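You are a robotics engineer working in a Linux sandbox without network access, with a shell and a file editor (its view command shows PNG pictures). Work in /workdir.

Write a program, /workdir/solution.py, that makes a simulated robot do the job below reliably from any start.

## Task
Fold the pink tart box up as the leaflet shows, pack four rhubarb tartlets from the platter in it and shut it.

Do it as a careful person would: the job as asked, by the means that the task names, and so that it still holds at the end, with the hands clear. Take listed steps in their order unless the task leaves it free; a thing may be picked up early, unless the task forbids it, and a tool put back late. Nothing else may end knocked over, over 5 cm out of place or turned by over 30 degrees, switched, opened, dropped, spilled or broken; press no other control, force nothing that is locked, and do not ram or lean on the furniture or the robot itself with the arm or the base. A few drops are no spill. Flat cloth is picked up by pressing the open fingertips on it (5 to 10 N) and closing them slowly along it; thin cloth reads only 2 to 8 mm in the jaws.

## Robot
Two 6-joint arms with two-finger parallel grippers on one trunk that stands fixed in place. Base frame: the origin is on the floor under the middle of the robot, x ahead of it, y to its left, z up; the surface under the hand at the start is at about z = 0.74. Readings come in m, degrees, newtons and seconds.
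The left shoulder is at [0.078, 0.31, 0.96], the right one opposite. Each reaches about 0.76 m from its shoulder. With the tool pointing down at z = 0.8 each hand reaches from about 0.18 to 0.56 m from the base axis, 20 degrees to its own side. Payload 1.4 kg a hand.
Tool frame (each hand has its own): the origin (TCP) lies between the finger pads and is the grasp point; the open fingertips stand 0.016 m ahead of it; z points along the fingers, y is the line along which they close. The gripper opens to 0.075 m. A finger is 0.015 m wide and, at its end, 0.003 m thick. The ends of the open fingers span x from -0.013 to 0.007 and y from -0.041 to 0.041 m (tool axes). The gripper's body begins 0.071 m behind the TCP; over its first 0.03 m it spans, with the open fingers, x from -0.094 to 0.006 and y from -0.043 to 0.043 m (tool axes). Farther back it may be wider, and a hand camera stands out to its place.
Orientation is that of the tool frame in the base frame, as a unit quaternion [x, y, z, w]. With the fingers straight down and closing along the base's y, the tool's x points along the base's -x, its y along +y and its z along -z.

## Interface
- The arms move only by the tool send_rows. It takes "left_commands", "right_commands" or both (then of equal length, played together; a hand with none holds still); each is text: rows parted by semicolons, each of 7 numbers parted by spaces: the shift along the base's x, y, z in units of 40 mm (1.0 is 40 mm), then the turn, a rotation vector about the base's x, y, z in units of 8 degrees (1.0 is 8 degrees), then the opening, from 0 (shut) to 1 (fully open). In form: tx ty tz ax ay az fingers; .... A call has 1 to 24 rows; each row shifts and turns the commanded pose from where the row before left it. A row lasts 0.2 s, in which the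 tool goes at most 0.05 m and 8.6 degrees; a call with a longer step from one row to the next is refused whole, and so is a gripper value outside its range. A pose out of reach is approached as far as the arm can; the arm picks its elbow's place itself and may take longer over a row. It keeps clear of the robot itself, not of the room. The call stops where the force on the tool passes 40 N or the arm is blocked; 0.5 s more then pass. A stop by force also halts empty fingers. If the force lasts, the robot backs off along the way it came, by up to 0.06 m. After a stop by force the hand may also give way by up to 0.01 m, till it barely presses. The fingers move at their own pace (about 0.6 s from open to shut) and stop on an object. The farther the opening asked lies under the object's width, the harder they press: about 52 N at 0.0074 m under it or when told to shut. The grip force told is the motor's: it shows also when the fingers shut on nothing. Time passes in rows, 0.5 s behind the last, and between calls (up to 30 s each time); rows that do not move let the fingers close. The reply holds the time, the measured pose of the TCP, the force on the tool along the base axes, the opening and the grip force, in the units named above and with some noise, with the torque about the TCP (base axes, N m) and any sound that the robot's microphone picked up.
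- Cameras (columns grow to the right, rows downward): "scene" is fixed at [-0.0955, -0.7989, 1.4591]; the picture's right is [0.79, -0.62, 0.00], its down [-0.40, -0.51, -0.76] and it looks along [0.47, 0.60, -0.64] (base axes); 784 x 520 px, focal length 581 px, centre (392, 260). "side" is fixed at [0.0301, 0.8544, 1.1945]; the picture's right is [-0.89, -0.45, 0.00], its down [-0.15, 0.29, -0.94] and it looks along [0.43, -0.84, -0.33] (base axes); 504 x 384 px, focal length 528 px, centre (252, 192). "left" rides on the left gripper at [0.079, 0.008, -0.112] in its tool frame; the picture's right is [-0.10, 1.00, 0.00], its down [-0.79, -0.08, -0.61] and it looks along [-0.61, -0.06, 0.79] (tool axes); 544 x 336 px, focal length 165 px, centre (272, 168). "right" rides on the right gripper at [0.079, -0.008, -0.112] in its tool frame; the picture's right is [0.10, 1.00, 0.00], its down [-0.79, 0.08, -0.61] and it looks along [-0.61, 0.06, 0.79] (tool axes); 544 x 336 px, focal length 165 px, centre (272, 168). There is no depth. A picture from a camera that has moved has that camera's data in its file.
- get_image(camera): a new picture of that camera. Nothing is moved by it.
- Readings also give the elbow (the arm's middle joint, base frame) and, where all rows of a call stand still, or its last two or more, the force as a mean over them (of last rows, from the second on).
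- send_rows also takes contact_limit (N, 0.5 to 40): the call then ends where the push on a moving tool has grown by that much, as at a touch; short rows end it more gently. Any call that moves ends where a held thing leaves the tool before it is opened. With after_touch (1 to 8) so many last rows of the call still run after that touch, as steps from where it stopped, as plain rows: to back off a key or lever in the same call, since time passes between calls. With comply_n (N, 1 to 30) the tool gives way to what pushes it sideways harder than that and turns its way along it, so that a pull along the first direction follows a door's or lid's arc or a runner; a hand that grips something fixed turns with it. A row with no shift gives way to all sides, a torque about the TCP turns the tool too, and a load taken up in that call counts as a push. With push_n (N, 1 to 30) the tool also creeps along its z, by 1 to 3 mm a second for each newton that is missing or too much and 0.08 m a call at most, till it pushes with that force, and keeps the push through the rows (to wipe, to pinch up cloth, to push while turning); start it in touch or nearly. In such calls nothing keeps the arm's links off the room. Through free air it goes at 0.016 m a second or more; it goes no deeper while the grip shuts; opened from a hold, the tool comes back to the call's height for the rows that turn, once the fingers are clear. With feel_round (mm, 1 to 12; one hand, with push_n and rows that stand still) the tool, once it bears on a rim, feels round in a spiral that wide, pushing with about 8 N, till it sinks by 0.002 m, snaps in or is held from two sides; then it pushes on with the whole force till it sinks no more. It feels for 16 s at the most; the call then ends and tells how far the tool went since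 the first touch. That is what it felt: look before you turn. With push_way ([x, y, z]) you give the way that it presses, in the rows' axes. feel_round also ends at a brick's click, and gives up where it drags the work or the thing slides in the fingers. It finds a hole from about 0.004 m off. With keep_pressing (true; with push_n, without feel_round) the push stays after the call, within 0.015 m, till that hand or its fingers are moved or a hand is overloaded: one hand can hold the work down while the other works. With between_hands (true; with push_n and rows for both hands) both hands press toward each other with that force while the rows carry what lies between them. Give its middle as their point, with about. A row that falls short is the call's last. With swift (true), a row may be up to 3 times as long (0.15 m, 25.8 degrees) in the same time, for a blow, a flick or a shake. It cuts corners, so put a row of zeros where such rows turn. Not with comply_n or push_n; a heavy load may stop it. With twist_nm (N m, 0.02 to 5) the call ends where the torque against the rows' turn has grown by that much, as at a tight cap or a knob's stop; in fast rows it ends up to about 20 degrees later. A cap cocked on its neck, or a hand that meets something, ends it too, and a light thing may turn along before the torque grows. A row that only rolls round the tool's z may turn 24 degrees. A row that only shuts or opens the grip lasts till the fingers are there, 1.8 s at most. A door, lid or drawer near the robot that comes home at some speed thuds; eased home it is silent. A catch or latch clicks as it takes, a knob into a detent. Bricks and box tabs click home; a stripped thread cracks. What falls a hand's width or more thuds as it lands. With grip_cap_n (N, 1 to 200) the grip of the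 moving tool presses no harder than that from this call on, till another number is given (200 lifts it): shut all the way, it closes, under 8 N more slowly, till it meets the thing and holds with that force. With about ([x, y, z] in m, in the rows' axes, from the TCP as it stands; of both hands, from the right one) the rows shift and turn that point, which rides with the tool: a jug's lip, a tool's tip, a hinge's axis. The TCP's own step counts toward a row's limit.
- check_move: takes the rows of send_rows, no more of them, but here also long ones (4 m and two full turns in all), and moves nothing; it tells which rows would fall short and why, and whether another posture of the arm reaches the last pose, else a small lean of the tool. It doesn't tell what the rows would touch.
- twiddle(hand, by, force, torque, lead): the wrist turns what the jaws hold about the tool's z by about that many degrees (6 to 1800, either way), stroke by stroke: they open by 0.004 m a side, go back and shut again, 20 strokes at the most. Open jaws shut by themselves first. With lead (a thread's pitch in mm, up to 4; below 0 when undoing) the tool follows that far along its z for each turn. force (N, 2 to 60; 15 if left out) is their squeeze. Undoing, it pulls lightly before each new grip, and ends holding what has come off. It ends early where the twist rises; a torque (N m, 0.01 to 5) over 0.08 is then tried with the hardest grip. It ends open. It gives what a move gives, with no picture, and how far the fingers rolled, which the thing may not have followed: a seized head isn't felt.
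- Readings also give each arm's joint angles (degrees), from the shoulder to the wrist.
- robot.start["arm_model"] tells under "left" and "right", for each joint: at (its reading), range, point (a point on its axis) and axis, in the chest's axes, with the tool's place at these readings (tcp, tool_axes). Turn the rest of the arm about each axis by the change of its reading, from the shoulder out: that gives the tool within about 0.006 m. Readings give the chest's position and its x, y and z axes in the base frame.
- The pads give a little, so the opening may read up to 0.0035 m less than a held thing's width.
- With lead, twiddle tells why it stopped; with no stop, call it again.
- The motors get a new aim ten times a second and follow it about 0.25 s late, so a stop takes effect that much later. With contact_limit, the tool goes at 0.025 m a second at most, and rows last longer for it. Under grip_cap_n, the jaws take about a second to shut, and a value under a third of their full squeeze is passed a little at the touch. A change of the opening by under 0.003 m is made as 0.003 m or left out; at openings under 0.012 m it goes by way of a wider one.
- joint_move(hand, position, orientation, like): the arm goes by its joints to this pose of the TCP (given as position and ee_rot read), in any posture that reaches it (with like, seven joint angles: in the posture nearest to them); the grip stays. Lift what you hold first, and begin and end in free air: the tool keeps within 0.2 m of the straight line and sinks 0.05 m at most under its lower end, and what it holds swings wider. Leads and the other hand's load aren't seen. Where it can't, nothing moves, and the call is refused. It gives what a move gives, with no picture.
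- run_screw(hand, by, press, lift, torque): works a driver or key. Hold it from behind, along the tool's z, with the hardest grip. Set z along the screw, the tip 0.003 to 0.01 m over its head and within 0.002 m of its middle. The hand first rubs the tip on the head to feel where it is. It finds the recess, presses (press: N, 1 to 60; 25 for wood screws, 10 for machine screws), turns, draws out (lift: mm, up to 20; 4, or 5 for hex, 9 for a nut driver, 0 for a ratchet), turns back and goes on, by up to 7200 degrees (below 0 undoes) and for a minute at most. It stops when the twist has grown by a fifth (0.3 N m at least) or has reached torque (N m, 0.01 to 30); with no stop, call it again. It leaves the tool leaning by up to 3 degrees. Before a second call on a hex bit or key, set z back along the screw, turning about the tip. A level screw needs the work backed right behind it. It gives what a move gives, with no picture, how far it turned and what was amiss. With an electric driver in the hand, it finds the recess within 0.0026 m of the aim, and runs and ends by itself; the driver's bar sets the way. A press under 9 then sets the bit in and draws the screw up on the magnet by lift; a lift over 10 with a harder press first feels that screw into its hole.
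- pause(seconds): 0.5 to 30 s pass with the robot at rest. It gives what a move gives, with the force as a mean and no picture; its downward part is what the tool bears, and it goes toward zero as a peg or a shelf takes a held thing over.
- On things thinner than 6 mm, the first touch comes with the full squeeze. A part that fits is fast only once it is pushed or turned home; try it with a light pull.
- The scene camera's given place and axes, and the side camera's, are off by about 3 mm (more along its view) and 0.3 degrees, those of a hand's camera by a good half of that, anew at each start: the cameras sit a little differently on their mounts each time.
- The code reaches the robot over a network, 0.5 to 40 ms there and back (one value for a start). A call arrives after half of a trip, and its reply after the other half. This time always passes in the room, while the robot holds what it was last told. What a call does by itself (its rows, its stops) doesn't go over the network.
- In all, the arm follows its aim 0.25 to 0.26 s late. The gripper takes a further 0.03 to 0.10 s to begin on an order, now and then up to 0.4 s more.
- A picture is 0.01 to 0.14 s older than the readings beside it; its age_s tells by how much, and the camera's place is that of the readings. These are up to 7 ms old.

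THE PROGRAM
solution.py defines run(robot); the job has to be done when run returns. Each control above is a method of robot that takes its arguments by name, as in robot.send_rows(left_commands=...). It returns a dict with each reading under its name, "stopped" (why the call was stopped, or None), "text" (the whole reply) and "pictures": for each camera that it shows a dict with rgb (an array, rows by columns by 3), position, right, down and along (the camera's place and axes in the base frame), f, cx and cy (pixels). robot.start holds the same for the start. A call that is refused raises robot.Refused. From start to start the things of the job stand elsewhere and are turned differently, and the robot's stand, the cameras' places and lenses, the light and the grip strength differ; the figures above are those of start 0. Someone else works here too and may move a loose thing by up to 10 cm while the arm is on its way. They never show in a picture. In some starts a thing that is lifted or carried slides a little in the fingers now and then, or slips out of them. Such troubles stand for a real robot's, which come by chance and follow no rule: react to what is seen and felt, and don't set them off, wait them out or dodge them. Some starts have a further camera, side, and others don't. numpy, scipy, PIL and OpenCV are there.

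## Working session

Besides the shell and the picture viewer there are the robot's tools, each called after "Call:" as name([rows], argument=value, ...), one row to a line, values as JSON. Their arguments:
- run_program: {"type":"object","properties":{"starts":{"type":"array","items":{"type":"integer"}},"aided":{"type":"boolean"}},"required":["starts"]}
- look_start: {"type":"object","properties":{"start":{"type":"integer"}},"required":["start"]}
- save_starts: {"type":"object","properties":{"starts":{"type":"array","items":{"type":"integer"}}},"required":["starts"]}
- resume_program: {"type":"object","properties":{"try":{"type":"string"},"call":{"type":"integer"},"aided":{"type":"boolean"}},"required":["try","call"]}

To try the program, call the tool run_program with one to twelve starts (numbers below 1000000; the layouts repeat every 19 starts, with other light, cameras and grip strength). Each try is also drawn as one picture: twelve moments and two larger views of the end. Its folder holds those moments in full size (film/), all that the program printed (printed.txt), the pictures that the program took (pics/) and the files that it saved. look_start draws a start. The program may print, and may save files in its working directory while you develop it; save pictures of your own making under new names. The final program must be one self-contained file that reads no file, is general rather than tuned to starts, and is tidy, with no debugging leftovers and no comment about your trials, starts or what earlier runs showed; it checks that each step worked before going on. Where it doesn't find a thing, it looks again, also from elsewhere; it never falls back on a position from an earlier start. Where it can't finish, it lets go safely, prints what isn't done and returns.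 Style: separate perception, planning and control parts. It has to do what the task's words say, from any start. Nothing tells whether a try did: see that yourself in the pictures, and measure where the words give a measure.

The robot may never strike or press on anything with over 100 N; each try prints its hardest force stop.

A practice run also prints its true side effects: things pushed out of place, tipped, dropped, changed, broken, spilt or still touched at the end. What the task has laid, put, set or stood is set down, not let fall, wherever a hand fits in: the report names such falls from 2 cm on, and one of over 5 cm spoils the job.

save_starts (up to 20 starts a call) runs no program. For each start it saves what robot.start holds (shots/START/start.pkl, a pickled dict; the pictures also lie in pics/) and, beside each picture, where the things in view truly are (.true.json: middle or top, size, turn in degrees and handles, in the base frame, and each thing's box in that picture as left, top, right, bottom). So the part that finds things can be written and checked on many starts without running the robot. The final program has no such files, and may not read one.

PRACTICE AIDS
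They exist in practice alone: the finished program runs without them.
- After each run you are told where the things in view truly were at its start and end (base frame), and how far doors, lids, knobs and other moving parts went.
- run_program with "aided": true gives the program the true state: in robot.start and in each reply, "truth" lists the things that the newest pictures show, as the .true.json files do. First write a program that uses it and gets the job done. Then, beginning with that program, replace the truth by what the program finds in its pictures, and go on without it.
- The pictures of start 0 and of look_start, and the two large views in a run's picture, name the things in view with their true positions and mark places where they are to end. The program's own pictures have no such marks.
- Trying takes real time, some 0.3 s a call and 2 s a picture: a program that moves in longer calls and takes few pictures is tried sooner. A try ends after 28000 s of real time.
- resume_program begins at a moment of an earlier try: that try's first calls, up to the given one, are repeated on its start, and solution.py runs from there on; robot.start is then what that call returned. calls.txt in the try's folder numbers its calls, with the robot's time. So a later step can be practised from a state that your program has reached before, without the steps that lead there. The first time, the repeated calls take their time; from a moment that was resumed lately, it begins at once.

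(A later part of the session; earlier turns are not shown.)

```bash
cd /workdir; cat src/f_control.py src/g_job.py
```

```text
# =====================================================================================
# Control
# =====================================================================================

ROW_TIME = 0.2
WRIST_DELAY = np.array([0, 0, 0, 0.1, 0.1, 0.1])


class Hand:
    """One arm: its readings, its aim, and how far friction keeps each joint from its aim."""

    def __init__(self, side, tracker, reply):
        self.side, self.tracker, self.model = side, tracker, tracker.arms[side]
        self.motors, self.direction = None, np.zeros(6)
        self.read(reply)
        self.aim = self.motors.copy()
        self.lead = np.zeros(6)
        self.friction = np.radians([[0.27, 1.45, 0.95, 1.0, 0.95, 0.8]] * 2)
        self.opening = self.width
        self.goal = self.q
        self.holding = False
        self.extra = np.zeros(6)

    def read(self, reply):
        side = self.side
        motors = np.radians(reply[f"{side}_joint angles"])[Arm.JOINTS]
        tool, jac = self.model.jacobian(motors)
        rest = np.array(reply[f"{side}_position"]) - tool[:3, 3]
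        motors += jac[:3].T @ np.linalg.solve(jac[:3] @ jac[:3].T + 0.04 * np.eye(3), rest)
        if self.motors is not None:
            change = motors - self.motors
            change[np.abs(change) < np.radians(0.12)] = 0
            self.direction = np.clip(self.direction + change / np.radians(0.2), -1, 1)
            self.tracker.arm_moved(side, change)
        self.motors = motors
        self.width = reply[f"{side}_gripper_width"]
        self.force = np.array(reply[f"{side}_ft_force"])

    @property
    def arm(self):
        return self.tracker.arm(self.side)

    @property
    def q(self):
        return self.motors + self.tracker.joint_error(self.side, self.motors, self.direction)

    @property
    def pose(self):
        return self.arm.forward(self.q)

    @property
    def target(self):
        return self.arm.forward(self.goal)

    def aims(self, path, pushes=None):
        """Motor aims that make the arm follow true joint angles and push with given forces."""
        result, before = [], self.goal
        for k, q in enumerate(path):
            change, before = q - before, q
            moving = np.abs(change) > np.radians(0.04)
            self.lead = np.where(moving, np.sign(change), self.lead)
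            push = np.zeros(3) if pushes is None else pushes[k]
            lead, load = self.lead * (length(push) < 8), self.arm.strain(q, push)
            drag = np.where(lead > 0, self.friction[0], self.friction[1]) * lead
            ahead = (path[k + 1] - q) / ROW_TIME * WRIST_DELAY if k + 1 < len(path) else 0
            result.append(q - self.tracker.joint_error(self.side, q, lead) + drag + load + ahead)
        self.goal = path[-1]
        return result

    def learn_friction(self):
        """After a free move, the distance of each joint from its aim is its friction."""
        lag = (self.aim - self.motors) * self.lead
        for j in np.flatnonzero(self.lead * self.direction > 0.5):
            row = 0 if self.lead[j] > 0 else 1
            self.friction[row, j] += 0.4 * (np.clip(lag[j], -0.003, 0.045) - self.friction[row, j])

    def rows(self, aims, openings):
        rows = []
        for aim, opening in zip(aims, openings):
            step = difference(self.model.forward(self.aim), self.model.forward(aim))
            values = [*step[:3] / 0.04, *np.degrees(step[3:]) / 8, min(1, opening / FULL_OPEN)]
            rows.append(" ".join(f"{v:.5f}" for v in values))
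            self.aim, self.opening = aim, opening
        return ";".join(rows)


class Rig:
    """Both arms and the cameras."""

    def __init__(self, robot):
        self.robot = robot
        start = robot.start
        chest = pose(np.array(start["chest axes"]).T, np.round(start["chest position"], 3))
        self.tracker = Tracker({s: Arm(start["arm_model"][s], chest) for s in SIDES})
        self.hands = {side: Hand(side, self.tracker, start) for side in SIDES}
        self.reply = start

    def picture(self, name, data=None):
        data = data or self.robot.get_image(camera=name)["pictures"][name]
        picture = Picture(data)
        picture.name = name
        picture.joints = {s: (h.motors.copy(), h.direction.copy()) for s, h in self.hands.items()}
        picture.widths = {s: h.width for s, h in self.hands.items()}
        return picture

    def send(self, hand, aims, opening=None, **options):
        """Send motor aims, one a row; long steps are split."""
        openings = np.broadcast_to(hand.opening if opening is None else opening, len(aims))
        steps, before = [], hand.aim
        for aim, width in zip(aims, openings):
            aim = np.clip(aim, hand.model.low + 0.005, hand.model.high - 0.005)
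            step = difference(hand.model.forward(before), hand.model.forward(aim))
            count = 1 + int(max(np.linalg.norm(step[:3]) / 0.048, np.linalg.norm(step[3:]) / 0.145))
            steps += [(before + (aim - before) * (i + 1) / count, width) for i in range(count)]
            before = aim
        for first in range(0, len(steps), 24):
            rows = hand.rows(*zip(*steps[first:first + 24]))
            self.reply = self.robot.send_rows(**{f"{hand.side}_commands": rows}, **options)
            for each in self.hands.values():
                each.read(self.reply)
            if self.reply["stopped"] or "out of reach" in self.reply["text"]:
                hand.aim, hand.goal = hand.motors.copy(), hand.q
                return False
        return True

    def follow(self, hand, path, opening=None, pushes=None, rest=0, firmly=False, **options):
        if not firmly:
            hand.extra = np.zeros(6)
        aims = [aim + hand.extra for aim in hand.aims(path, pushes)]
        openings = list(np.broadcast_to(hand.opening if opening is None else opening, len(aims)))
        return self.send(hand, aims + aims[-1:] * rest, openings + openings[-1:] * rest, **options)

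    def settle(self, hand, goal, tolerance=0.0018, tries=4):
        """Work the fingertips in free air up to a pose; the sticky big joints move least."""
        for _ in range(tries):
            hand.learn_friction()
            tool, jac = hand.arm.jacobian(hand.q)
            error = apply(goal, TIP * Z) - apply(tool, TIP * Z)
            if np.linalg.norm(error) < tolerance:
                break
            hand.goal = hand.q
            if np.linalg.norm(error) > 0.007:
                target = hand.arm.solve(goal)[0]
            else:
                ease = np.array([0.3, 0, 0.6, 1, 1, 0])
                step = ease * (jac[:3].T @ np.linalg.solve(
                    jac[:3] * ease @ jac[:3].T + 3e-4 * np.eye(3), error))
                target = hand.q + step * (np.abs(step) > np.radians(0.08))
            self.nudge(hand, target - hand.q)
        hand.goal = hand.q

    def nudge(self, hand, change):
        lead = np.where(change != 0, np.sign(change), hand.lead)
        fresh = hand.motors + change + np.where(lead > 0, *hand.friction) * lead
        self.send(hand, [np.where(change != 0, fresh, hand.aim)] * 2)
        hand.lead = lead

    def glide(self, hand, tools, opening=None, push=None, step=0.01, degrees=6.0, **options):
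        """Straight lines through poses, with one opening and push for all or one for each."""
        tools = np.reshape(tools, (-1, 4, 4))
        pushes = np.broadcast_to(0.0 if push is None else push, (len(tools), 3))
        legs = [line(a, b, step, degrees) for a, b in zip([hand.target, *tools], tools)]
        counts = [len(leg) for leg in legs]
        path, margin = hand.arm.solve(np.concatenate(legs))
        if margin.min() < -12:
            raise Stuck(f"the {hand.side} hand does not reach")
        path = np.clip(path, hand.arm.low, hand.arm.high)
        if np.ndim(opening):
            before = [hand.opening, *opening]
            opening = np.concatenate([np.linspace(a, b, n + 1)[1:] * (b > 0)
                                      for a, b, n in zip(before, opening, counts)])
        return self.follow(hand, path, opening, np.repeat(pushes, counts, 0), **options)

    def insist(self, hand, tool, opening=None, push=None, most=14, tolerance=0.004, tries=2):
        """Reach a pose against a springy load by aiming beyond it, with `most` newtons."""
        for _ in range(tries):
            if not self.glide(hand, tool, opening, push, firmly=True):
                return False
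            hand.extra = hand.extra + hand.goal - hand.q
            jacobian = hand.arm.jacobian(hand.q)[1]
            force = np.linalg.lstsq(jacobian[:3].T, hand.extra * Arm.STIFFNESS, rcond=None)[0]
            hand.extra *= min(1, most / (length(force) + 1e-9))
            if length(apply(hand.pose, TIP * Z) - apply(tool, TIP * Z)) < tolerance:
                return True
        return False

    def grip(self, hand, opening, rows=2, **options):
        return self.send(hand, [hand.aim] * rows, opening, **options)

    def other(self, hand):
        return self.hands[SIDES[1 - SIDES.index(hand.side)]]


class Job:
    """The steps of the job, each checked by sight or touch."""

    def __init__(self, rig, table):
        self.rig, self.tracker, self.table = rig, rig.tracker, table
        self.planner = Planner(self.tracker, table)

    def travel(self, hand, tool, opening=None):
        other = self.rig.other(hand)
        end, margin = hand.arm.solve(tool)
        if margin < -2:
            raise Stuck(f"the {hand.side} hand does not reach")
        width = max(hand.width, opening or 0)
        stops = self.planner.route(hand.side, hand.goal, end, width, self.planner.standing(other))
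        path = [q for a, b in zip([hand.goal, *stops], stops) for q in joint_path(hand.arm, a, b)]
        if not self.rig.follow(hand, path, opening):
            raise Stuck(f"the {hand.side} arm was stopped")

    def park(self, hand):
        outward = np.sign(hand.model.points[0, 1]) * 25
        spot = hand.model.points[0] + 0.24 * heading(outward) + 0.06 * Z
        if length(hand.pose[:3, 3] - spot) > 0.03:
            self.travel(hand, pose(turn_deg(Z, outward) @ DOWN, spot))

    def begin(self, stroke, opening=FULL_OPEN):
        """Bring a hand to the first pose of its stroke, with the other arm out of the way."""
        hand = self.rig.hands[stroke.side]
        other = self.rig.other(hand)
        balls = other.arm.balls(other.q, other.width)
        if not other.holding and gap(balls, self.planner.sweep(stroke)[0]) < 0.08:
            self.park(other)
        self.travel(hand, self.tracker.box @ stroke.tools[0], opening)
        return hand

    def press(self, hand, tool, force, sideways=0, tolerance=0.0025):
        """Set the fingertips down at a pose and lean on them. Returns the push that it takes."""
        rig = self.rig
        rig.glide(hand, shifted(tool, 0.008 * Z), step=0.015)
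        rig.settle(hand, shifted(tool, 0.007 * Z), tolerance)
        rig.glide(hand, shifted(tool, -0.003 * Z), step=0.006, grip_cap_n=200)
        rig.glide(hand, [hand.pose] * 3, push=[-0.45 * force * Z, -0.8 * force * Z, sideways - force * Z])

    def carried(self, hand, grip):
        """The box has gone along with a hand that had the pose `grip` in the box frame."""
        rotation = hand.pose[:3, :3] @ grip[:3, :3].T
        rotation = turn(Z * np.arctan2(rotation[1, 0] - rotation[0, 1], rotation[0, 0] + rotation[1, 1]))
        self.box_at(pose(rotation, apply(hand.pose, TIP * Z) - rotation @ apply(grip, TIP * Z)))

    def box_at(self, box, shift=0.005):
        self.tracker.expect_box([*box[:2, 3], np.arctan2(box[1, 0], box[0, 0])], shift)

    def let_off(self, hand):
        """Ease a push before lifting, so that the hand does not spring."""
        here = hand.pose
        self.rig.glide(hand, here, push=-3 * Z, rest=1)
        self.rig.glide(hand, [shifted(here, 0.006 * Z), shifted(here, 0.075 * Z)], step=0.02)
        hand.holding = False

    def pinch_up(self, hand, stroke, tilt):
        """Lift a panel off the table: squeeze it from rim to hinge and tilt the hand."""
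        rig, panel, box = self.rig, stroke.panel, self.tracker.box
        outward, width = box[:3, :3] @ panel.outward, panel.depth + 0.003
        self.press(hand, box @ outer_pose(stroke, -2.2, FULL_OPEN, panel.depth + 0.008), PINCH_PUSH, -3 * outward)
        self.note('down', hand)
        widths = np.arange(width - 0.0025, FULL_OPEN - 0.003, 0.0031)[::-1]
        rig.send(hand, [hand.aim] * len(widths), widths)
        self.note('shut', hand)
        tip = apply(inverse(box) @ hand.pose, fingertip(stroke.rotation, hand.width, panel.outward))
        box = shifted(box, ((tip - panel.pivot) @ panel.outward - panel.depth) * outward)
        rig.glide(hand, [box @ pinch_pose(stroke, t, width, 0.003) for t in np.arange(0, tilt + 1, 3)],
                  push=-PINCH_PUSH * Z - 3 * outward)
        self.note('tilted', hand)
        rig.glide(hand, box @ pinch_pose(stroke, tilt, width + 0.01, 0), width + 0.01, -4 * Z, rest=1)
        self.box_at(box)

    def clasp(self, hand, stroke, rest, degrees, force=4):
        """Shut the jaws on a slanting panel, which stands it up."""
        rig, panel, box = self.rig, stroke.panel, self.tracker.box
        bite = min(BITE, panel.depth * np.sin(np.radians(rest)) - CARD)
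        first = box @ clasp_pose(stroke, rest, bite)[0]
        rig.glide(hand, [shifted(hand.target, 0.008 * Z), shifted(first, 0.008 * Z), first], FULL_OPEN,
                  np.outer([0, 0, bite < BITE], -3 * Z), degrees=8)
        slants = np.linspace(1 / np.tan(np.radians(rest)), 1 / np.tan(np.radians(degrees)), 7)
        tools, widths = zip(*[clasp_pose(stroke, np.degrees(np.arctan2(1, s)), bite) for s in slants])
        rig.glide(hand, box @ np.array(tools), np.where(np.array(widths) > 0.011, np.array(widths) - 0.004, 0), -force * Z, step=0.02, rest=1)
        self.note('clasped', hand)
        self.carried(hand, tools[-1])
        return tools, widths

    def unclasp(self, hand, tools, widths):
        self.rig.glide(hand, self.tracker.box @ np.array(tools[-2:-4:-1]), widths[-2:-4:-1], step=0.008)

    def carry(self, hand, goal):
        """Slide the box by a wall that a hand holds."""
        grip = inverse(self.tracker.box) @ hand.pose
        self.rig.glide(hand, [box @ grip for box in line(self.tracker.box, goal, 0.015, 4)], push=-2 * Z, step=0.04)
        self.carried(hand, grip)
        self.note('carried', hand)

    def bend(self, hand, stroke, start, end):
        """Turn a clasped panel about its hinge."""
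        angles = np.linspace(start, end, 2 + int(abs(end - start) / 7))[1:]
        tools = [self.tracker.box @ face_pose(stroke, a) for a in angles]
        self.rig.glide(hand, tools, push=-4 * Z, degrees=8, rest=1)
        self.note('bent', hand)

    def let_go(self, hand, opening=0.03):
        self.rig.glide(hand, [hand.target] * 2 + [backed(hand.target, 0.07)], opening, step=0.02)

    def raise_panel(self, name, sides=SIDES, tilt=36):
        stroke = self.planner.choose([s for s in pinch_strokes(name, tilt) if s.side in sides])
        hand = self.begin(stroke)
        self.look(hand.side)
        self.pinch_up(hand, stroke, tilt)
        self.unclasp(hand, *self.clasp(hand, stroke, 13, 70))
        self.rig.glide(hand, [hand.target] * 2 + [self.tracker.box @ stroke.tools[0]], FULL_OPEN, step=0.02)
        self.tracker.expect_crease(name, 28)
        self.look(hand.side)

    def plough(self, hand, stroke, degrees):
        """Lay a standing panel flat by closing the jaws while one finger holds the card down."""
        rig, box = self.rig, self.tracker.box
        first = plough_pose(stroke, FULL_OPEN)
        before = box @ shifted(first, 0.012 * stroke.panel.outward + 0.013 * Z)
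        rig.grip(hand, FULL_OPEN)
        rig.glide(hand, before, degrees=8)
        rig.settle(hand, before, 0.0025)
        rig.glide(hand, box @ shifted(first, -0.002 * Z), step=0.006)
        rig.glide(hand, [hand.pose] * 2, push=np.outer([0.6, 1], -PLOUGH_PUSH * Z))
        self.note('planted', hand)
        box = shifted(box, apply(hand.pose, TIP * Z) - apply(box @ first, TIP * Z))
        widths = np.linspace(FULL_OPEN, plough_width(stroke.panel, degrees), 9)
        for way in (widths[1:], widths[-3::-2]):
            rig.glide(hand, [box @ plough_pose(stroke, w) for w in way], way, -PLOUGH_PUSH * Z, rest=1)
            snap(rig, hand.side); self.note('ploughed', hand)
        self.let_off(hand)

    def crease(self, name, degrees, flat=None, sides=SIDES, goal=None):
        stroke = self.planner.choose([s for s in crease_strokes(name, degrees, flat) if s.side in sides])
        hand = self.begin(stroke)
        self.clasp(hand, stroke, sum(self.tracker.angles[n] for n in lineage(name)), 90, 2)
        if hand.width < 0.0008:
            raise Stuck("empty")
        if goal is not None:
            self.carry(hand, goal)
        self.bend(hand, stroke, 90, degrees)
        self.bend(hand, stroke, degrees, 78)
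        self.carried(hand, face_pose(stroke, 78))
        if flat:
            self.plough(hand, stroke, flat)
        else:
            self.let_go(hand)
        self.tracker.expect_crease(name, rest_angle(flat or degrees))
        self.look(hand.side); self.note('free', hand)

    def roll_front(self):
        rig = self.rig
        stroke = self.beside_pin(front_strokes(), [(0, -0.035), (0, -0.05)], 24)
        hand = self.begin(stroke, 0.04)
        self.look(hand.side)
        box = self.tracker.box
        rig.glide(hand, box @ stroke.lift[1], step=0.015)
        rig.grip(hand, 0.0, grip_cap_n=200)
        for tool in box @ stroke.lift[2:-1]:
            rig.insist(hand, tool)
            self.note('lift', hand)
        rig.glide(hand, box @ stroke.lift[[-2, -2, -1]], 0.03, step=0.02)
        self.look(hand.side); self.note('free', hand)
        rig.glide(hand, box @ np.array([shifted(stroke.shove[0], 0.04 * Z), *stroke.shove[:2]]), 0.0, step=0.02, degrees=8)
        rig.settle(hand, box @ stroke.shove[1], 0.003)
        for tool in box @ stroke.shove[2:-2]:
            rig.insist(hand, tool)
            self.note('shove', hand)
        rig.glide(hand, box @ stroke.shove[-2:])
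        self.look(hand.side); self.stroke = stroke; ck(self, 'shoved')
        self.roll_in(hand, stroke)

    def roll_in(self, hand, stroke):
        rig, box = self.rig, self.tracker.box
        for tool, point in zip(box @ stroke.roll, FRONT_ROLL):
            rig.insist(hand, tool, [point[1]])
            snap(rig, hand.side); self.note('roll', hand)
        rig.grip(hand, 0.0, grip_cap_n=200)
        self.look(hand.side); self.note('shut', hand)
        for tilt in (6, -6, 0):
            rig.insist(hand, box @ about(stroke.hinge, X, tilt) @ outer_pose(stroke, 0, 0.01, 0.0015, 0.018), push=-6 * Z)
            self.note('rock', hand)
        self.let_go(hand, 0.04)
        self.look(hand.side); self.note('free', hand)

    def move_box(self, goal):
        rig = self.rig
        way = np.array(line(self.tracker.box, goal, 0.02, 6))
        strokes = self.planner.ranked(hold_strokes("near") + hold_strokes("far"))
        stroke = max(strokes, key=lambda s: np.minimum.accumulate(self.planner.rate(s, way)).clip(0, 0.5).sum())
        hand = self.begin(stroke, 0.04)
        rig.glide(hand, self.tracker.box @ stroke.tools[1], step=0.015)
        rig.grip(hand, 0.0, grip_cap_n=200)
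        self.note('held', hand)
        self.carry(hand, goal)
        self.let_go(hand, 0.035)
        self.look(hand.side)

    def pin(self, stroke, force):
        hand = self.begin(stroke, 0.0)
        self.press(hand, self.tracker.box @ stroke.tools[1], force, tolerance=0.005)
        hand.holding = True
        self.note('pinned', hand)

    def unpin(self):
        for hand in self.rig.hands.values():
            if hand.holding:
                self.let_off(hand)

    def beside_pin(self, strokes, spots, force):
        """Choose a stroke for one hand while the other holds the box down."""
        planner = self.planner
        ranked = planner.ranked(strokes)
        for hand in self.rig.hands.values():
            if hand.holding and ranked:
                best = ranked[0].cost - ranked[0].comfort
                free = [s for s in ranked if s.side != hand.side]
                for stroke in planner.ranked(free, planner.standing(hand))[:1]:
                    if stroke.cost - stroke.comfort < best + 0.3:
                        return stroke
        self.unpin()
        for stroke in ranked[:8]:
            other = self.rig.other(self.rig.hands[stroke.side]).side
            for pin in planner.ranked(pin_strokes(spots, force, [other]), planner.sweep(stroke))[:1]:
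                self.pin(pin, force)
                return stroke
        raise Stuck("the hands cannot hold and fold the box where it lies")

    def fold_ear(self, name):
        rig, ear = self.rig, PANELS[name]
        stroke = self.planner.choose(ear_strokes(name, self.tracker.angles[name]))
        print(name, stroke.side, stroke.degrees, stroke.wall, round(stroke.cost, 2))
        hand = self.begin(stroke, 0.04)
        self.look(hand.side)
        box, angles = self.tracker.box, self.tracker.angles
        grip = ear_pose(name, stroke, angles[name])
        slant = 0.036 * np.radians(stroke.wall - angles[ear.parent]) * PANELS[ear.parent].outward
        rig.glide(hand, box @ shifted(grip, slant), step=0.015)
        rig.glide(hand, [hand.target, box @ grip], 0.0, rest=2, grip_cap_n=200)
        self.note('gripped', hand)
        # Tipping the ear presses the box's other end on the table, so that it cannot turn along.
        rest = rest_angle(stroke.degrees)
        tipped = box @ about(ear.pivot, ear.axis, 4.5)
        rig.glide(hand, tipped @ grip, push=-9 * Z, rest=1)
        self.note('tipped', hand, rig.reply[hand.side + '_ft_torque'])
        for degrees in (np.arange(stroke.degrees, angles[name], -7.5)[::-1], np.arange(stroke.degrees, rest + 3, -7.5)):
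            rig.glide(hand, [tipped @ ear_pose(name, stroke, a) for a in degrees], push=-9 * Z, degrees=8.2, rest=1)
            snap(rig, hand.side); self.note('twisted', hand, rig.reply[hand.side + '_ft_torque'])
        rig.glide(hand, box @ ear_pose(name, stroke, degrees[-1]), rest=1)
        self.let_go(hand)
        self.tracker.expect_crease(name, rest)
        self.look(hand.side); self.note('free', hand)
```

```bash
cd /workdir; cat exp/dev.py exp/e16.py; cat lib.py vp.py fake.py; ls exp runs | tr '\n' ' '
```

```text
import pickle, time, os
np.set_printoptions(precision=4,suppress=True,linewidth=200)
TN={'right side':'near','left side':'far','front wall':'front','wall top':'top','inner wall':'inner','back wall':'back','lid':'lid','lid flap':'flap',
    'right front ear':'near front ear','right back ear':'near back ear','left front ear':'far front ear','left back ear':'far back ear','right lid wing':'near wing','left lid wing':'far wing'}
SH={'near':'N','far':'F','front':'fr','top':'top','inner':'in','back':'bk','lid':'lid','flap':'flap','near front ear':'NF','near back ear':'NB','far front ear':'FF','far back ear':'FB','near wing':'NW','far wing':'FW'}
def truth_of(r):
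    ang={}; box=None
    for t in r.get('truth') or []:
        if t['name'][14:] in TN and 'now' in t: ang[TN[t['name'][14:]]]=t['now']
        if t['name']=='pink tart box': box=[*t['centre'],(t['yaw']%360)-180,t['tilt']]
    return box,ang
def short(ang): return ' '.join(f'{SH[k]}={ang[k]:.0f}' for k in SH if k in ang and abs(ang[k])>0.6)
class Spy:
    def __init__(s,robot,n=0): s._r=robot; s.start=robot.start; s.Refused=robot.Refused; s.n=n; s.last=robot.start; s.t=0
    def __getattr__(s,k):
        f=getattr(s._r,k)
        def g(**kw):
            s.n+=1; r=f(**kw); s.last=r; s.t=r.get('time_s',s.t)
            for kk,v in r.items():
                if not kk.startswith(('left_','right_','chest','left joints','right joints')) and kk not in('text','time_s','truth','pictures','taken','stops so far') and not kk.startswith('stopped in') and v: print('   !',s.n,kk[:40],str(v)[:110])
            return r
        return g
def checkpoint(rig,name,extra=None):
    r=rig.robot; rig.robot=None; rep=rig.reply; rig.reply=None
    pickle.dump((r.n,flat((rig,extra),{})),open(name+'.ck','wb')); rig.robot=r; rig.reply=rep
    print('CHECKPOINT',name,'call',r.n,'t',r.t)
def flat(o,seen):
    if isinstance(o,dict): return {k:flat(v,seen) for k,v in o.items()}
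    if type(o) in (list,tuple): return type(o)(flat(v,seen) for v in o)
    if hasattr(o,'__dict__') and type(o).__name__ in globals():
        if id(o) in seen: return {'__ref':id(o)}
        seen[id(o)]=1
        return {'__cls':type(o).__name__,'__id':id(o),'d':flat(o.__dict__,seen)}
    return o
def unflat(o,seen):
    if isinstance(o,dict):
        if '__ref' in o: return seen[o['__ref']]
        if '__cls' in o:
            x=object.__new__(globals()[o['__cls']]); seen[o['__id']]=x; x.__dict__.update(unflat(o['d'],seen)); return x
        return {k:unflat(v,seen) for k,v in o.items()}
    if type(o) in (list,tuple): return type(o)(unflat(v,seen) for v in o)
    return o
def restore(robot,path):
    n,f=pickle.load(open(path,'rb')); rig,extra=unflat(f,{})
    if robot: rig.robot=Spy(robot,n); rig.reply=robot.start
    return rig,extra
def snap(rig,name):
    p=rig.picture(name); d=rig.robot.last['pictures'][name]
    pickle.dump((name,d,p.joints,p.widths,truth_of(rig.robot.last),flat(rig.tracker,{})),open(f'p{rig.robot.n:04d}_{name}.pk','wb'))
    return p
def tipof(rig,h): return apply(inverse(rig.tracker.box)@h.pose,[0,0,TIP])*1e3
def tell(rig,tag,h=None):
    b,a=truth_of(rig.robot.last)
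    print(rig.robot.n,tag,*(() if h is None else ('tip',tipof(rig,h).round(1),'F',h.force,'w',round(h.width*1e3,1))),b,short(a))
def tlook(rig,names,shift=0.003,reaches=(16,10,6,4,3,2)):
    ps=[]; tr=rig.tracker
    for n in names:
        ps.append(snap(rig,n))
        for k,v in truth_of(rig.robot.last)[1].items(): tr.expect_crease(k,v,0.5)
    tr.expect_box(shift=shift); f=tr.update(ps,reaches)
    print(rig.robot.n,'look',names,round(f,2),tr['place'][:2],np.degrees(tr['place'][2]).round(1),truth_of(rig.robot.last)[0],short(tr.angles))

class FakeTable:
    def distance(s,p):
        leaf=0.6+0.3*(p[...,2]-TABLE)-p[...,0]
        plat=np.hypot(np.maximum(length(p[...,:2]-(0.332,0.267))-0.12,0),np.maximum(p[...,2]-0.775,0))
        return np.minimum(leaf,plat)
    def support(s,p): return np.minimum(p[...,0]-0.2,p[...,1]+0.62)
def start16(robot):
    rig=Rig(Spy(robot)); tr=rig.tracker
    tr.state,tr.covariance=pickle.load(open('/workdir/cal16.pkl','rb'))
    for h in rig.hands.values(): h.goal=h.q
    return Job(rig,FakeTable())
def _note(job,tag,h,*more):
    rig=job.rig; T=inverse(rig.tracker.box)@h.pose; b,a=truth_of(rig.robot.last)
    I=lambda v:','.join(str(round(x)) for x in v)
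    old=job.__dict__.setdefault('seen',{}); ch={k:v for k,v in a.items() if abs(v-old.get(k,0))>1.5}; old.update(ch)
    db='' if not b else I(np.r_[apply(inverse(rig.tracker.box),np.array(b[:3])-(.003,0,0))[:2]*1e3,b[3]-np.degrees(rig.tracker['place'][2])])+(f' tilt{b[4]}' if b[4]>1 else '')
    print(rig.robot.n,tag,I(apply(T,(-.0035,0,TIP))*1e3),f"t{np.degrees(np.arcsin(T[2,1])):.1f} w{h.width*1e3:.1f} F{I(h.force)} g{rig.reply[h.side+'_grasp_force']:.0f} b{db}",*[f'{SH[k]}={v:.0f}' for k,v in ch.items()],*more)
Job.note=_note
def _look(job,*names):
    rig=job.rig; ps=[]; tr=rig.tracker
    for n in names:
        ps.append(snap(rig,n))
        for k,v in truth_of(rig.robot.last)[1].items(): tr.expect_crease(k,v,0.5)
    b=truth_of(rig.robot.last)[0]; old=tr['place'].copy()
    tr.expect_box([b[0]-.003,b[1],np.radians(b[3]-.5)] if b else None,0.003); f=tr.update(ps)
    print(f'L{f:.1f}',end=' ')
Job.look=_look
def ck(job,name):
    job.planner.random=None; checkpoint(job.rig,name,job); job.planner.random=np.random.default_rng(0); print(short(job.tracker.angles))
def back(robot,path):
    rig,job=restore(robot,'/workdir/runs/'+path+'.ck'); job.planner.random=np.random.default_rng(0); return job
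def fine(job,tag,h,name,stroke):
    rig=job.rig; P=PANELS[name]; b,a=truth_of(rig.robot.last)
    B=placed(b[0]-.003,b[1],np.radians(b[3]-.5)) if 0 else job.tracker.box
    T=inverse(B)@h.pose; u=lambda s:(lambda p:(round((p-P.pivot)@P.outward*1e3),round(p[2]*1e3,1)))(apply(T,fingertip(stroke.rotation,h.width,s*P.outward)))
    if tag=='0': job.b0=np.array(b[:3])
    print(tag,'in',*u(-1),'out',*u(1),'t',round(np.degrees(np.arcsin(T[:3,2]@P.outward)),1),'w',round(h.width*1e3,1),'F',round(h.force@B[:3,:3]@P.outward),round(h.force[2]),'g',rig.reply[h.side+'_grasp_force'],'box',b and round((b[:3]-job.b0)@B[:3,:3]@P.outward*1e3),'ang',a.get(name))
def run(robot):
    job=back(robot,'031_start16/flap')
    for n,a,f in (('near',122,174),('far',122,174),('near wing',108,168),('far wing',108,168),('flap',108,174)):
        print(n); job.crease(n,a,f)
    ck(job,'flat')
import glob,pickle,sys,json
from PIL import Image
for _f in sorted(glob.glob('/workdir/src/*.py')): exec(compile(open(_f).read(),_f,'exec'))
np.set_printoptions(precision=4,suppress=True,linewidth=190)
def sheet(ims,cols,path='/workdir/v/a.png'):
    h=max(i.shape[0] for i in ims); w=max(i.shape[1] for i in ims)
    W=np.zeros((h*((len(ims)+cols-1)//cols),w*cols,3),np.uint8)
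    for k,i in enumerate(ims):
        if i.ndim==2: i=np.dstack([i]*3)
        W[k//cols*h:k//cols*h+i.shape[0],k%cols*w:k%cols*w+i.shape[1]]=np.clip(i,0,255)
    Image.fromarray(W).save(path)
def fitcam(p,cam,angles={},reaches=(24,16,10,6,4,3,2,2)):
    c0=cam.copy()
    for reach in reaches:
        e=Edges(p,cam,angles)
        if len(e.pixels)<5: return cam,None,None,None
        r,ok=e.match(reach); J=e.slopes()[0]
        d=np.zeros(6)
        for it in range(4):
            w=ok/(1+((r-J@d)/(reach/(2 if it==0 else 5)))**2)
            Hh=(J.T*w)@J+np.diag([1/.02**2]*3+[1/.1**2]*3)*reach
            d=np.linalg.solve(Hh,(J.T*w)@r)
        cam=inverse(pose(turn(d[3:]),d[:3]))@cam
    return cam,e,(r-J@d,ok),Hh
def draw(p,cam,angles={},sc=2,col=(0,255,0)):
    im=cv2.resize(p.rgb,None,fx=sc,fy=sc,interpolation=cv2.INTER_CUBIC)
    e=Edges(p,cam,angles)
    for px,o in zip(e.pixels,e.outline): cv2.circle(im,tuple(np.round((px+.5)*sc-.5).astype(int)),1,col if o else (0,0,255),-1)
    return im
def boxpose(x,y,a): return pose(turn(Z*a),[x,y,TABLE+CARD/2])
exec(open('/workdir/exp/dev.py').read())
def loadpic(f):
    name,d,j,w,truth,tr=pickle.load(open(f,'rb')); p=Picture(d); p.name=name; p.joints=j; p.widths=w; p.truth=truth
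    return p,unflat(tr,{})
def toolpose(tr,p,side):
    q,d=p.joints[side]; return tr.tool(side,q,d)[0]
import sys,glob,re
from PIL import Image
d=sorted(glob.glob(f'/workdir/runs/{int(sys.argv[1].split("_")[0]):03d}_start'+(sys.argv[1].split("_")[1] if '_' in sys.argv[1] else '*')))[0]
fs=sorted(glob.glob(d+'/p0*.pk'))
if len(sys.argv)>2:
    want=set()
    for a in sys.argv[2:]:
        a=a.split('-'); want|=set(range(int(a[0]),int(a[-1])+1))
    fs=[f for f in fs if int(re.search(r'p(\d+)_',f.split('/')[-1]).group(1)) in want]
import pickle,numpy as np,cv2
ims=[]
for f in fs:
    name,dd=pickle.load(open(f,'rb'))[:2]; im=dd['rgb']
    if name in('left','right'): im=im[::-1,::-1]
    im=(255*(im/255)**0.75).astype('u1')
    sc=min(600/im.shape[1],380/im.shape[0]); im=cv2.resize(im,None,fx=sc,fy=sc,interpolation=cv2.INTER_CUBIC)
    cv2.putText(im,f.split('/')[-1][1:-3],(5,18),0,.6,(255,255,0),2); ims.append(im)
cols=3 if len(ims)!=4 else 2; cols=min(cols,len(ims)); W=np.zeros((380*((len(ims)+cols-1)//cols),600*cols,3),'u1')
for k,i in enumerate(ims): W[k//cols*380:k//cols*380+i.shape[0],k%cols*600:k%cols*600+i.shape[1]]=i
Image.fromarray(W).save('/workdir/v/a.png')
# dry run of solution.py on an ideal robot, to catch plain errors
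import sys,pickle,numpy as np,os,time
os.makedirs('/tmp/fk',exist_ok=True); os.chdir('/tmp/fk')
G={}; exec(compile(open('/workdir/solution.py').read(),'/workdir/solution.py','exec'),G)
st=pickle.load(open(f'/workdir/shots/{sys.argv[1] if len(sys.argv)>1 else 16}/start.pkl','rb'))
def send(self,hand,aims,opening=None,**o):
    hand.aim=aims[-1]; hand.motors=aims[-1]-np.where(hand.lead>0,*hand.friction)*hand.lead
    if opening is not None: hand.opening=float(np.ravel(opening)[-1]); hand.width=max(hand.opening,.002)
    self.robot.n+=1; self.robot.t+=.2*len(aims)+.5
    return True
_a=G['Hand'].aims; G['Hand'].aims=lambda s,p,f=None:_a(s,p)
G['Rig'].send=send; G['Job'].look=lambda *a,**k:True
class Rb:
    start=st; Refused=Exception
    def get_image(s,camera): return {'pictures':st['pictures']}
    def pause(s,seconds): return st
t=time.time(); G['run'](Rb()); print('cpu',round(time.time()-t,1))
exp: ctl0.py dev.py e1.py e10.py e11.py e12.py e13.py e14.py e15.py e16.py e2.py e3.py e4.py e5.py e6.py e7.py e8.py e9.py  runs: 002_start0 003_start11 003_start13 003_start16 004_start16 005_start16 006_start16 007_start16 008_start16 009_start16 010_start16 011_start16 012_start16 013_start16 014_start16 015_start16 016_start16 017_start16 018_start16 019_start16 020_start16 021_start16 022_start16 023_start16 024_start16 025_start16 026_start16 027_start16 028_start16 029_start16 030_start16 031_start16 032_start16 033_start16 034_start16 035_start16 036_start16 037_start16 038_start16 039_start16 
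```

```bash
cd /workdir; cat runs/039_start16/printed.txt | head -80; ls runs/039_start16 v
```

```text
near
109 clasped -88,-13,24 t-0.2 w2.0 F-2,-1,1 g59 b-1,-4,0 N=89
110 bent -72,-10,20 t31.3 w2.0 F-2,0,3 g59 b2,-3,-1 N=121
111 bent -96,-7,25 t-10.7 w2.0 F2,1,0 g59 b-6,4,1 tilt2 N=79 bk=2
116 planted -72,-4,12 t15.7 w74.8 F-1,0,16 g0 b3,-1,0 N=70 bk=0
118 ploughed -61,2,4 t17.1 w16.8 F-4,1,18 g2 b15,0,-1 N=107
120 ploughed -87,1,13 t19.2 w74.2 F-1,2,20 g0 b15,0,-1 N=70
L0.7 123 free -101,-1,89 t18.6 w74.8 F-1,0,-1 g0 b-1,0,1
far
127 clasped 87,11,25 t-0.2 w2.0 F4,1,0 g59 b0,1,0 F=90
128 bent 68,9,21 t30.7 w2.0 F1,-2,1 g59 b-5,0,-1 F=121
129 bent 91,12,25 t-11.6 w2.0 F-3,0,2 g59 b-1,0,1 F=79
135 planted 69,4,11 t15.5 w74.2 F2,1,16 g0 b-2,-1,1 F=73
137 ploughed 54,-2,1 t17.0 w16.8 F5,0,14 g1 b-17,-5,2 F=110
139 ploughed 81,-2,12 t17.6 w74.2 F1,0,15 g0 b-20,-5,2 F=72
L0.4 142 free 100,-2,88 t18.2 w74.8 F0,0,-1 g0 b-2,-4,1
near wing
145 clasped -86,-257,12 t-0.8 w2.0 F-1,2,1 g59 b-8,-3,1 NW=91 flap=75
146 bent -76,-258,11 t-17.6 w2.0 F-3,0,3 g59 b-2,-4,1 NW=107
147 bent -90,-258,13 t10.6 w2.0 F1,-1,-1 g59 b-9,-5,0 NW=79
153 planted -73,-259,10 t-14.8 w74.2 F-1,0,14 g0 b-3,-4,0 NW=70
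155 ploughed -58,-262,3 t-16.0 w21.5 F-4,0,18 g0 b-1,-3,3 NW=106
157 ploughed -82,-262,11 t-17.5 w73.7 F0,-2,20 g0 b-1,-3,3 NW=70
L0.7 160 free -93,-256,86 t-17.4 w74.5 F-1,0,-1 g0 b-4,0,1
far wing
163 clasped 85,-238,13 t0.3 w2.0 F3,-1,0 g59 b0,1,0 FW=90
164 bent 69,-237,13 t16.6 w2.0 F1,0,4 g59 b-8,2,0 FW=107
165 bent 80,-238,13 t-13.0 w2.0 F-4,0,2 g59 b-9,1,1 FW=77
169 planted 73,-233,11 t15.0 w74.5 F2,0,16 g0 b-1,0,1 FW=70
171 ploughed 53,-231,2 t15.1 w21.2 F4,0,16 g1 b-4,1,-1 FW=107
173 ploughed 79,-233,12 t17.1 w73.9 F1,0,16 g0 b-5,1,-1 FW=70
L0.5 176 free 90,-228,88 t17.7 w74.5 F0,0,-1 g0 b-8,2,2
flap
179 clasped 3,-316,15 t-0.0 w2.0 F1,-2,1 g59 b-5,-3,1 flap=90
180 bent 0,-308,14 t-17.2 w2.0 F1,-1,2 g59 b-2,1,-1 flap=107
181 bent 1,-315,15 t12.8 w2.0 F-2,2,4 g59 b-4,3,0 flap=77
185 planted 3,-305,10 t-14.9 w74.5 F0,-1,16 g0 b-6,0,1 flap=75
   ! 186 stopped stopped in row 9 (right hand): the held thing left the tool; the commanded pose is now the measured one
187 ploughed 4,-295,7 t-18.6 w12.2 F-1,0,0 g0 b-4,14,1 flap=103
189 ploughed 7,-311,10 t-16.3 w73.7 F-2,-2,18 g0 b-5,29,1 flap=76
L0.6 192 free 5,-343,86 t-16.5 w74.5 F0,0,-1 g0 b-3,-1,0
CHECKPOINT flat call 192 t 343.3
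N=69 F=71 flap=76 NF=-1 NB=-1 FF=-1 FB=-1 NW=70 FW=70
runs/039_start16:
calls.txt
film
film.png
flat.ck
p0118_right.pk
p0120_right.pk
p0123_right.pk
p0137_right.pk
p0139_right.pk
p0142_right.pk
p0155_right.pk
p0157_right.pk
p0160_right.pk
p0171_right.pk
p0173_right.pk
p0176_right.pk
p0187_right.pk
p0189_right.pk
p0192_right.pk
pics
printed.txt
solution.py

v:
a.png
all.png
b.png
c.png
```

```bash
cd /workdir; cat runs/037_start16/printed.txt | head -60; python3 vp.py 37 208-230; ls runs/037_start16
```

```text
184 pinned -2,-48,3 t0.6 w0.0 F0,1,23 g45 b2,4,0 N=70
L0.3 190 lift -2,146,45 t-3.2 w2.0 F-3,4,-2 g59 b0,0,2 in=71 top=4 fr=12
191 lift -3,131,64 t7.7 w2.0 F-1,5,-3 g59 b0,0,2 in=61 fr=33
193 lift -1,115,71 t24.0 w2.0 F5,-3,-1 g59 b0,0,2 in=66 fr=45
   ! 194 stopped stopped in row 5 (left hand): the arm was blocked; the commanded pose is now the measured one
194 lift -4,138,56 t1.0 w2.0 F0,0,-2 g59 b1,0,2 in=61 fr=27
L0.3 196 free -16,138,105 t0.3 w30.2 F3,-2,1 g0 b0,1,1 fr=21
200 shove -14,136,4 t-44.8 w0.0 F3,1,-2 g44 b0,1,1
202 shove -8,124,23 t-44.3 w0.0 F3,1,-2 g44 b1,-1,0 fr=42
204 shove -6,109,34 t-39.7 w0.0 F2,2,-2 g44 b1,-2,0 fr=62
206 shove -7,91,38 t-34.3 w0.0 F3,3,-2 g44 b1,-2,0 top=2 fr=90 in=58 NF=97 FF=95
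L0.0 CHECKPOINT shoved call 208 t 374.2
N=69 F=71 fr=45 top=2 in=58 flap=75 NF=81 NB=80 FF=81 FB=79 NW=70 FW=70
210 roll -9,169,41 t-30.0 w42.3 F0,-1,-2 g0 b0,2,1 fr=45 NF=81 FF=81
213 roll -10,104,50 t-30.1 w42.3 F-2,5,4 g0 b0,2,1 top=4 fr=93 in=62 NF=106 FF=104 F=71
216 roll -4,92,51 t-29.9 w42.3 F-2,8,6 g0 b1,1,1 fr=98 NF=114 FF=116
219 roll 0,81,54 t-21.2 w38.9 F1,12,16 g0 b2,-1,0 top=10 in=59 NF=118 FF=120
222 roll -1,78,57 t-5.4 w32.8 F-2,12,20 g0 b2,-1,0
225 roll -1,75,57 t-1.0 w23.5 F-6,10,24 g0 b2,-1,0 in=63 NF=121 FF=122 N=72
228 roll -2,75,56 t-1.4 w15.4 F-4,5,22 g0 b2,-1,0 in=66
L0.2 230 shut 9,70,59 t-3.1 w0.0 F-6,2,19 g41 b11,1,1 in=68 top=8 NF=123
232 rock 6,70,50 t4.2 w0.0 F-9,4,28 g42 b11,1,1 FF=124 F=72
234 rock 6,71,55 t-11.0 w0.0 F-8,5,22 g42 b11,1,1 in=70
236 rock 4,72,48 t-2.0 w0.0 F-8,3,28 g42 b11,1,1 NF=125
L0.2 238 free -32,95,82 t0.7 w40.0 F2,-3,0 g0 b-2,3,1 in=74 top=4 NF=82 fr=72 N=70 FF=83
CHECKPOINT rolled call 240 t 398.6
N=70 F=72 fr=72 top=4 in=74 flap=75 NF=82 NB=80 FF=83 FB=79 NW=70 FW=70
calls.txt
film
film.png
p0186_left.pk
p0196_left.pk
p0208_left.pk
p0210_left.pk
p0213_left.pk
p0216_left.pk
p0219_left.pk
p0222_left.pk
p0225_left.pk
p0228_left.pk
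p0230_left.pk
p0238_left.pk
pics
printed.txt
rolled.ck
shoved.ck
solution.py
```

View /workdir/v/a.png

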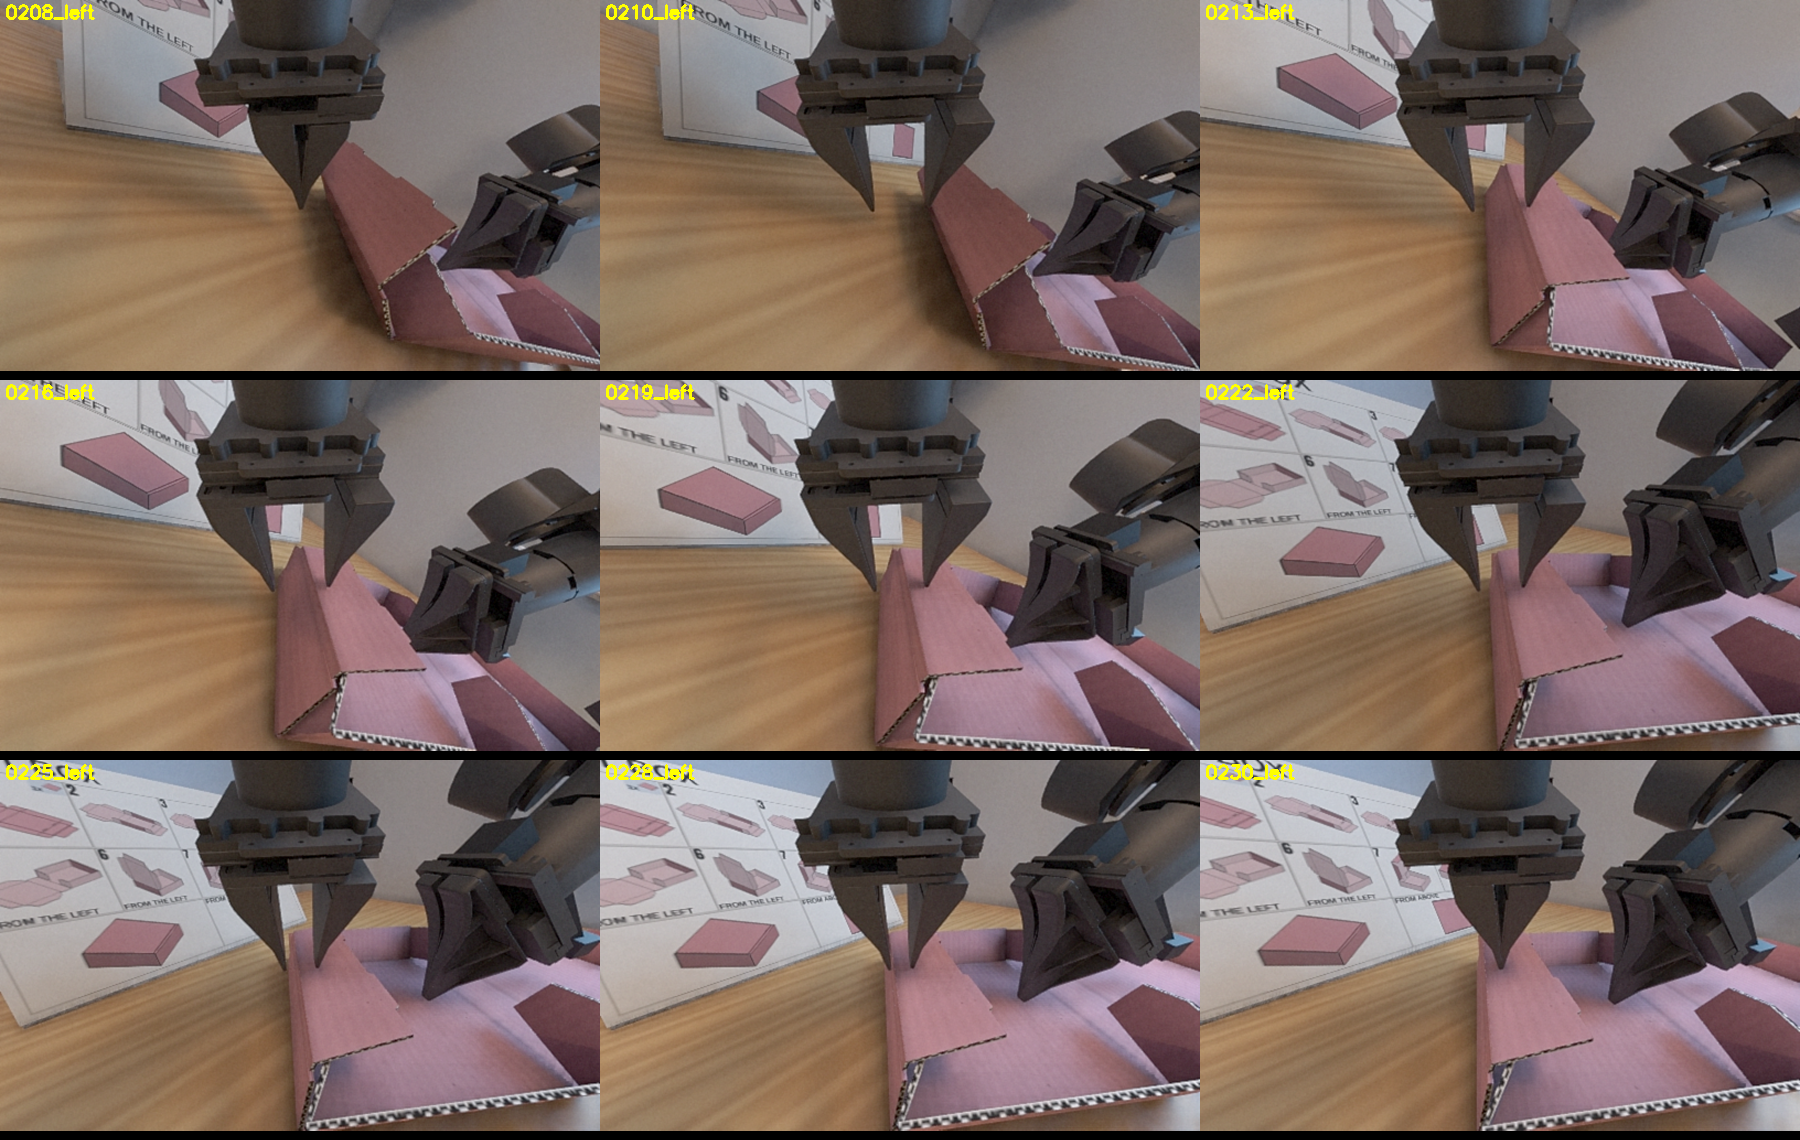

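```bash
cd /workdir; python3 -c "
import json
d=json.load(open('shots/16/pics/000_scene.true.json'))
for t in (d if isinstance(d,list) else d.get('things',d)): print(t)
"; ls runs/037_start16/film runs/037_start16/pics | head -40
```

```text
{'name': 'pink tart box', 'centre': [0.365, -0.046, 0.741], 'size': [0.173, 0.183, 0.003], 'yaw': -169.0, 'tilt': 0, 'foot_top_z': [0.74, 0.743], 'box': [322, 209, 472, 328]}
{'name': 'rhubarb tartlet', 'centre': [0.386, 0.232, 0.76], 'size': [0.055, 0.055, 0.024], 'yaw': -79.0, 'tilt': 0, 'foot_top_z': [0.748, 0.771], 'box': [343, 134, 371, 159]}
{'name': 'pink tart box inside', 'top': [0.365, -0.047, 0.743], 'size': [0.146, 0.146], 'yaw': -169.0}
{'name': 'rhubarb tartlet', 'centre': [0.37, 0.319, 0.76], 'size': [0.055, 0.055, 0.024], 'yaw': -42.0, 'tilt': 0, 'foot_top_z': [0.748, 0.771], 'box': [338, 110, 349, 122]}
{'name': 'rhubarb tartlet', 'centre': [0.294, 0.215, 0.76], 'size': [0.055, 0.055, 0.024], 'yaw': -5.0, 'tilt': 0, 'foot_top_z': [0.748, 0.771], 'box': [295, 149, 325, 176]}
{'name': 'rhubarb tartlet', 'centre': [0.278, 0.302, 0.76], 'size': [0.055, 0.055, 0.024], 'yaw': 32.0, 'tilt': 0, 'foot_top_z': [0.748, 0.771], 'box': [279, 121, 305, 148]}
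{'name': 'pink tart box right front ear', 'centre': [0.233, 0.049, 0.741], 'handles': [[0.233, 0.072, 0.741]], 'moves': 'turns', 'axis': [0.98, 0.18, 0.0], 'pivot': [0.238, 0.02, 0.741], 'now': -0.0, 'shut_open': [90.0, 0.0], 'box': [287, 226, 321, 259]}
{'name': 'pink tart box front wall', 'centre': [0.343, 0.069, 0.741], 'moves': 'turns', 'axis': [0.98, 0.18, 0.0], 'pivot': [0.348, 0.044, 0.741], 'now': -0.0, 'shut_open': [90.0, 0.0], 'box': [309, 191, 412, 247]}
{'name': 'pink tart box wall top', 'centre': [0.338, 0.097, 0.741], 'moves': 'turns', 'axis': [0.98, 0.18, 0.0], 'pivot': [0.339, 0.093, 0.741], 'now': -0.0, 'shut_open': [90.0, 0.0], 'box': [309, 190, 396, 227]}
{'name': 'pink tart box inner wall', 'centre': [0.333, 0.124, 0.741], 'handles': [[0.33, 0.141, 0.741]], 'moves': 'turns', 'axis': [0.98, 0.18, 0.0], 'pivot': [0.337, 0.1, 0.741], 'now': 0.0, 'shut_open': [90.0, 0.0], 'box': [299, 174, 394, 224]}
{'name': 'pink tart box right side', 'centre': [0.255, -0.066, 0.741], 'moves': 'turns', 'axis': [-0.18, 0.98, 0.0], 'pivot': [0.28, -0.062, 0.741], 'now': 0.0, 'shut_open': [90.0, 0.0], 'box': [296, 248, 375, 342]}
{'name': 'platter', 'centre': [0.332, 0.267, 0.744], 'size': [0.17, 0.18, 0.008], 'yaw': 101.0, 'tilt': 0, 'foot_top_z': [0.74, 0.748], 'box': [274, 109, 385, 190]}
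{'name': 'pink tart box left front ear', 'centre': [0.453, 0.09, 0.741], 'handles': [[0.439, 0.111, 0.741]], 'moves': 'turns', 'axis': [0.98, 0.18, 0.0], 'pivot': [0.459, 0.062, 0.741], 'now': -0.0, 'shut_open': [90.0, 0.0], 'box': [397, 182, 436, 210]}
{'name': 'pink tart box left side', 'centre': [0.474, -0.025, 0.741], 'moves': 'turns', 'axis': [0.18, -0.98, 0.0], 'pivot': [0.45, -0.03, 0.741], 'now': 0.0, 'shut_open': [90.0, 0.0], 'box': [413, 200, 496, 281]}
{'name': 'pink tart box right back ear', 'centre': [0.276, -0.18, 0.741], 'handles': [[0.284, -0.201, 0.741]], 'moves': 'turns', 'axis': [-0.98, -0.18, 0.0], 'pivot': [0.27, -0.153, 0.741], 'now': 0.0, 'shut_open': [90.0, 0.0], 'box': [347, 328, 393, 368]}
{'name': 'pink tart box back wall', 'centre': [0.386, -0.161, 0.741], 'moves': 'turns', 'axis': [-0.98, -0.18, 0.0], 'pivot': [0.381, -0.136, 0.741], 'now': -0.0, 'shut_open': [90.0, 0.0], 'box': [376, 282, 490, 354]}
runs/037_start16/film:
00_253s.png
01_269s.png
02_269s.png
03_285s.png
04_304s.png
05_322s.png
06_322s.png
07_341s.png
08_360s.png
09_379s.png
10_379s.png
11_399s.png

runs/037_start16/pics:
220_right.json
220_right.png
227_left.json
227_left.png
238_left.json
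238_left.png
250_left.json
250_left.png
252_left.json
252_left.png
255_left.json
255_left.png
259_left.json
259_left.png
262_left.json
262_left.png
265_left.json
265_left.png
268_left.json
268_left.png
271_left.json
271_left.png
273_left.json
273_left.png
281_left.json
```

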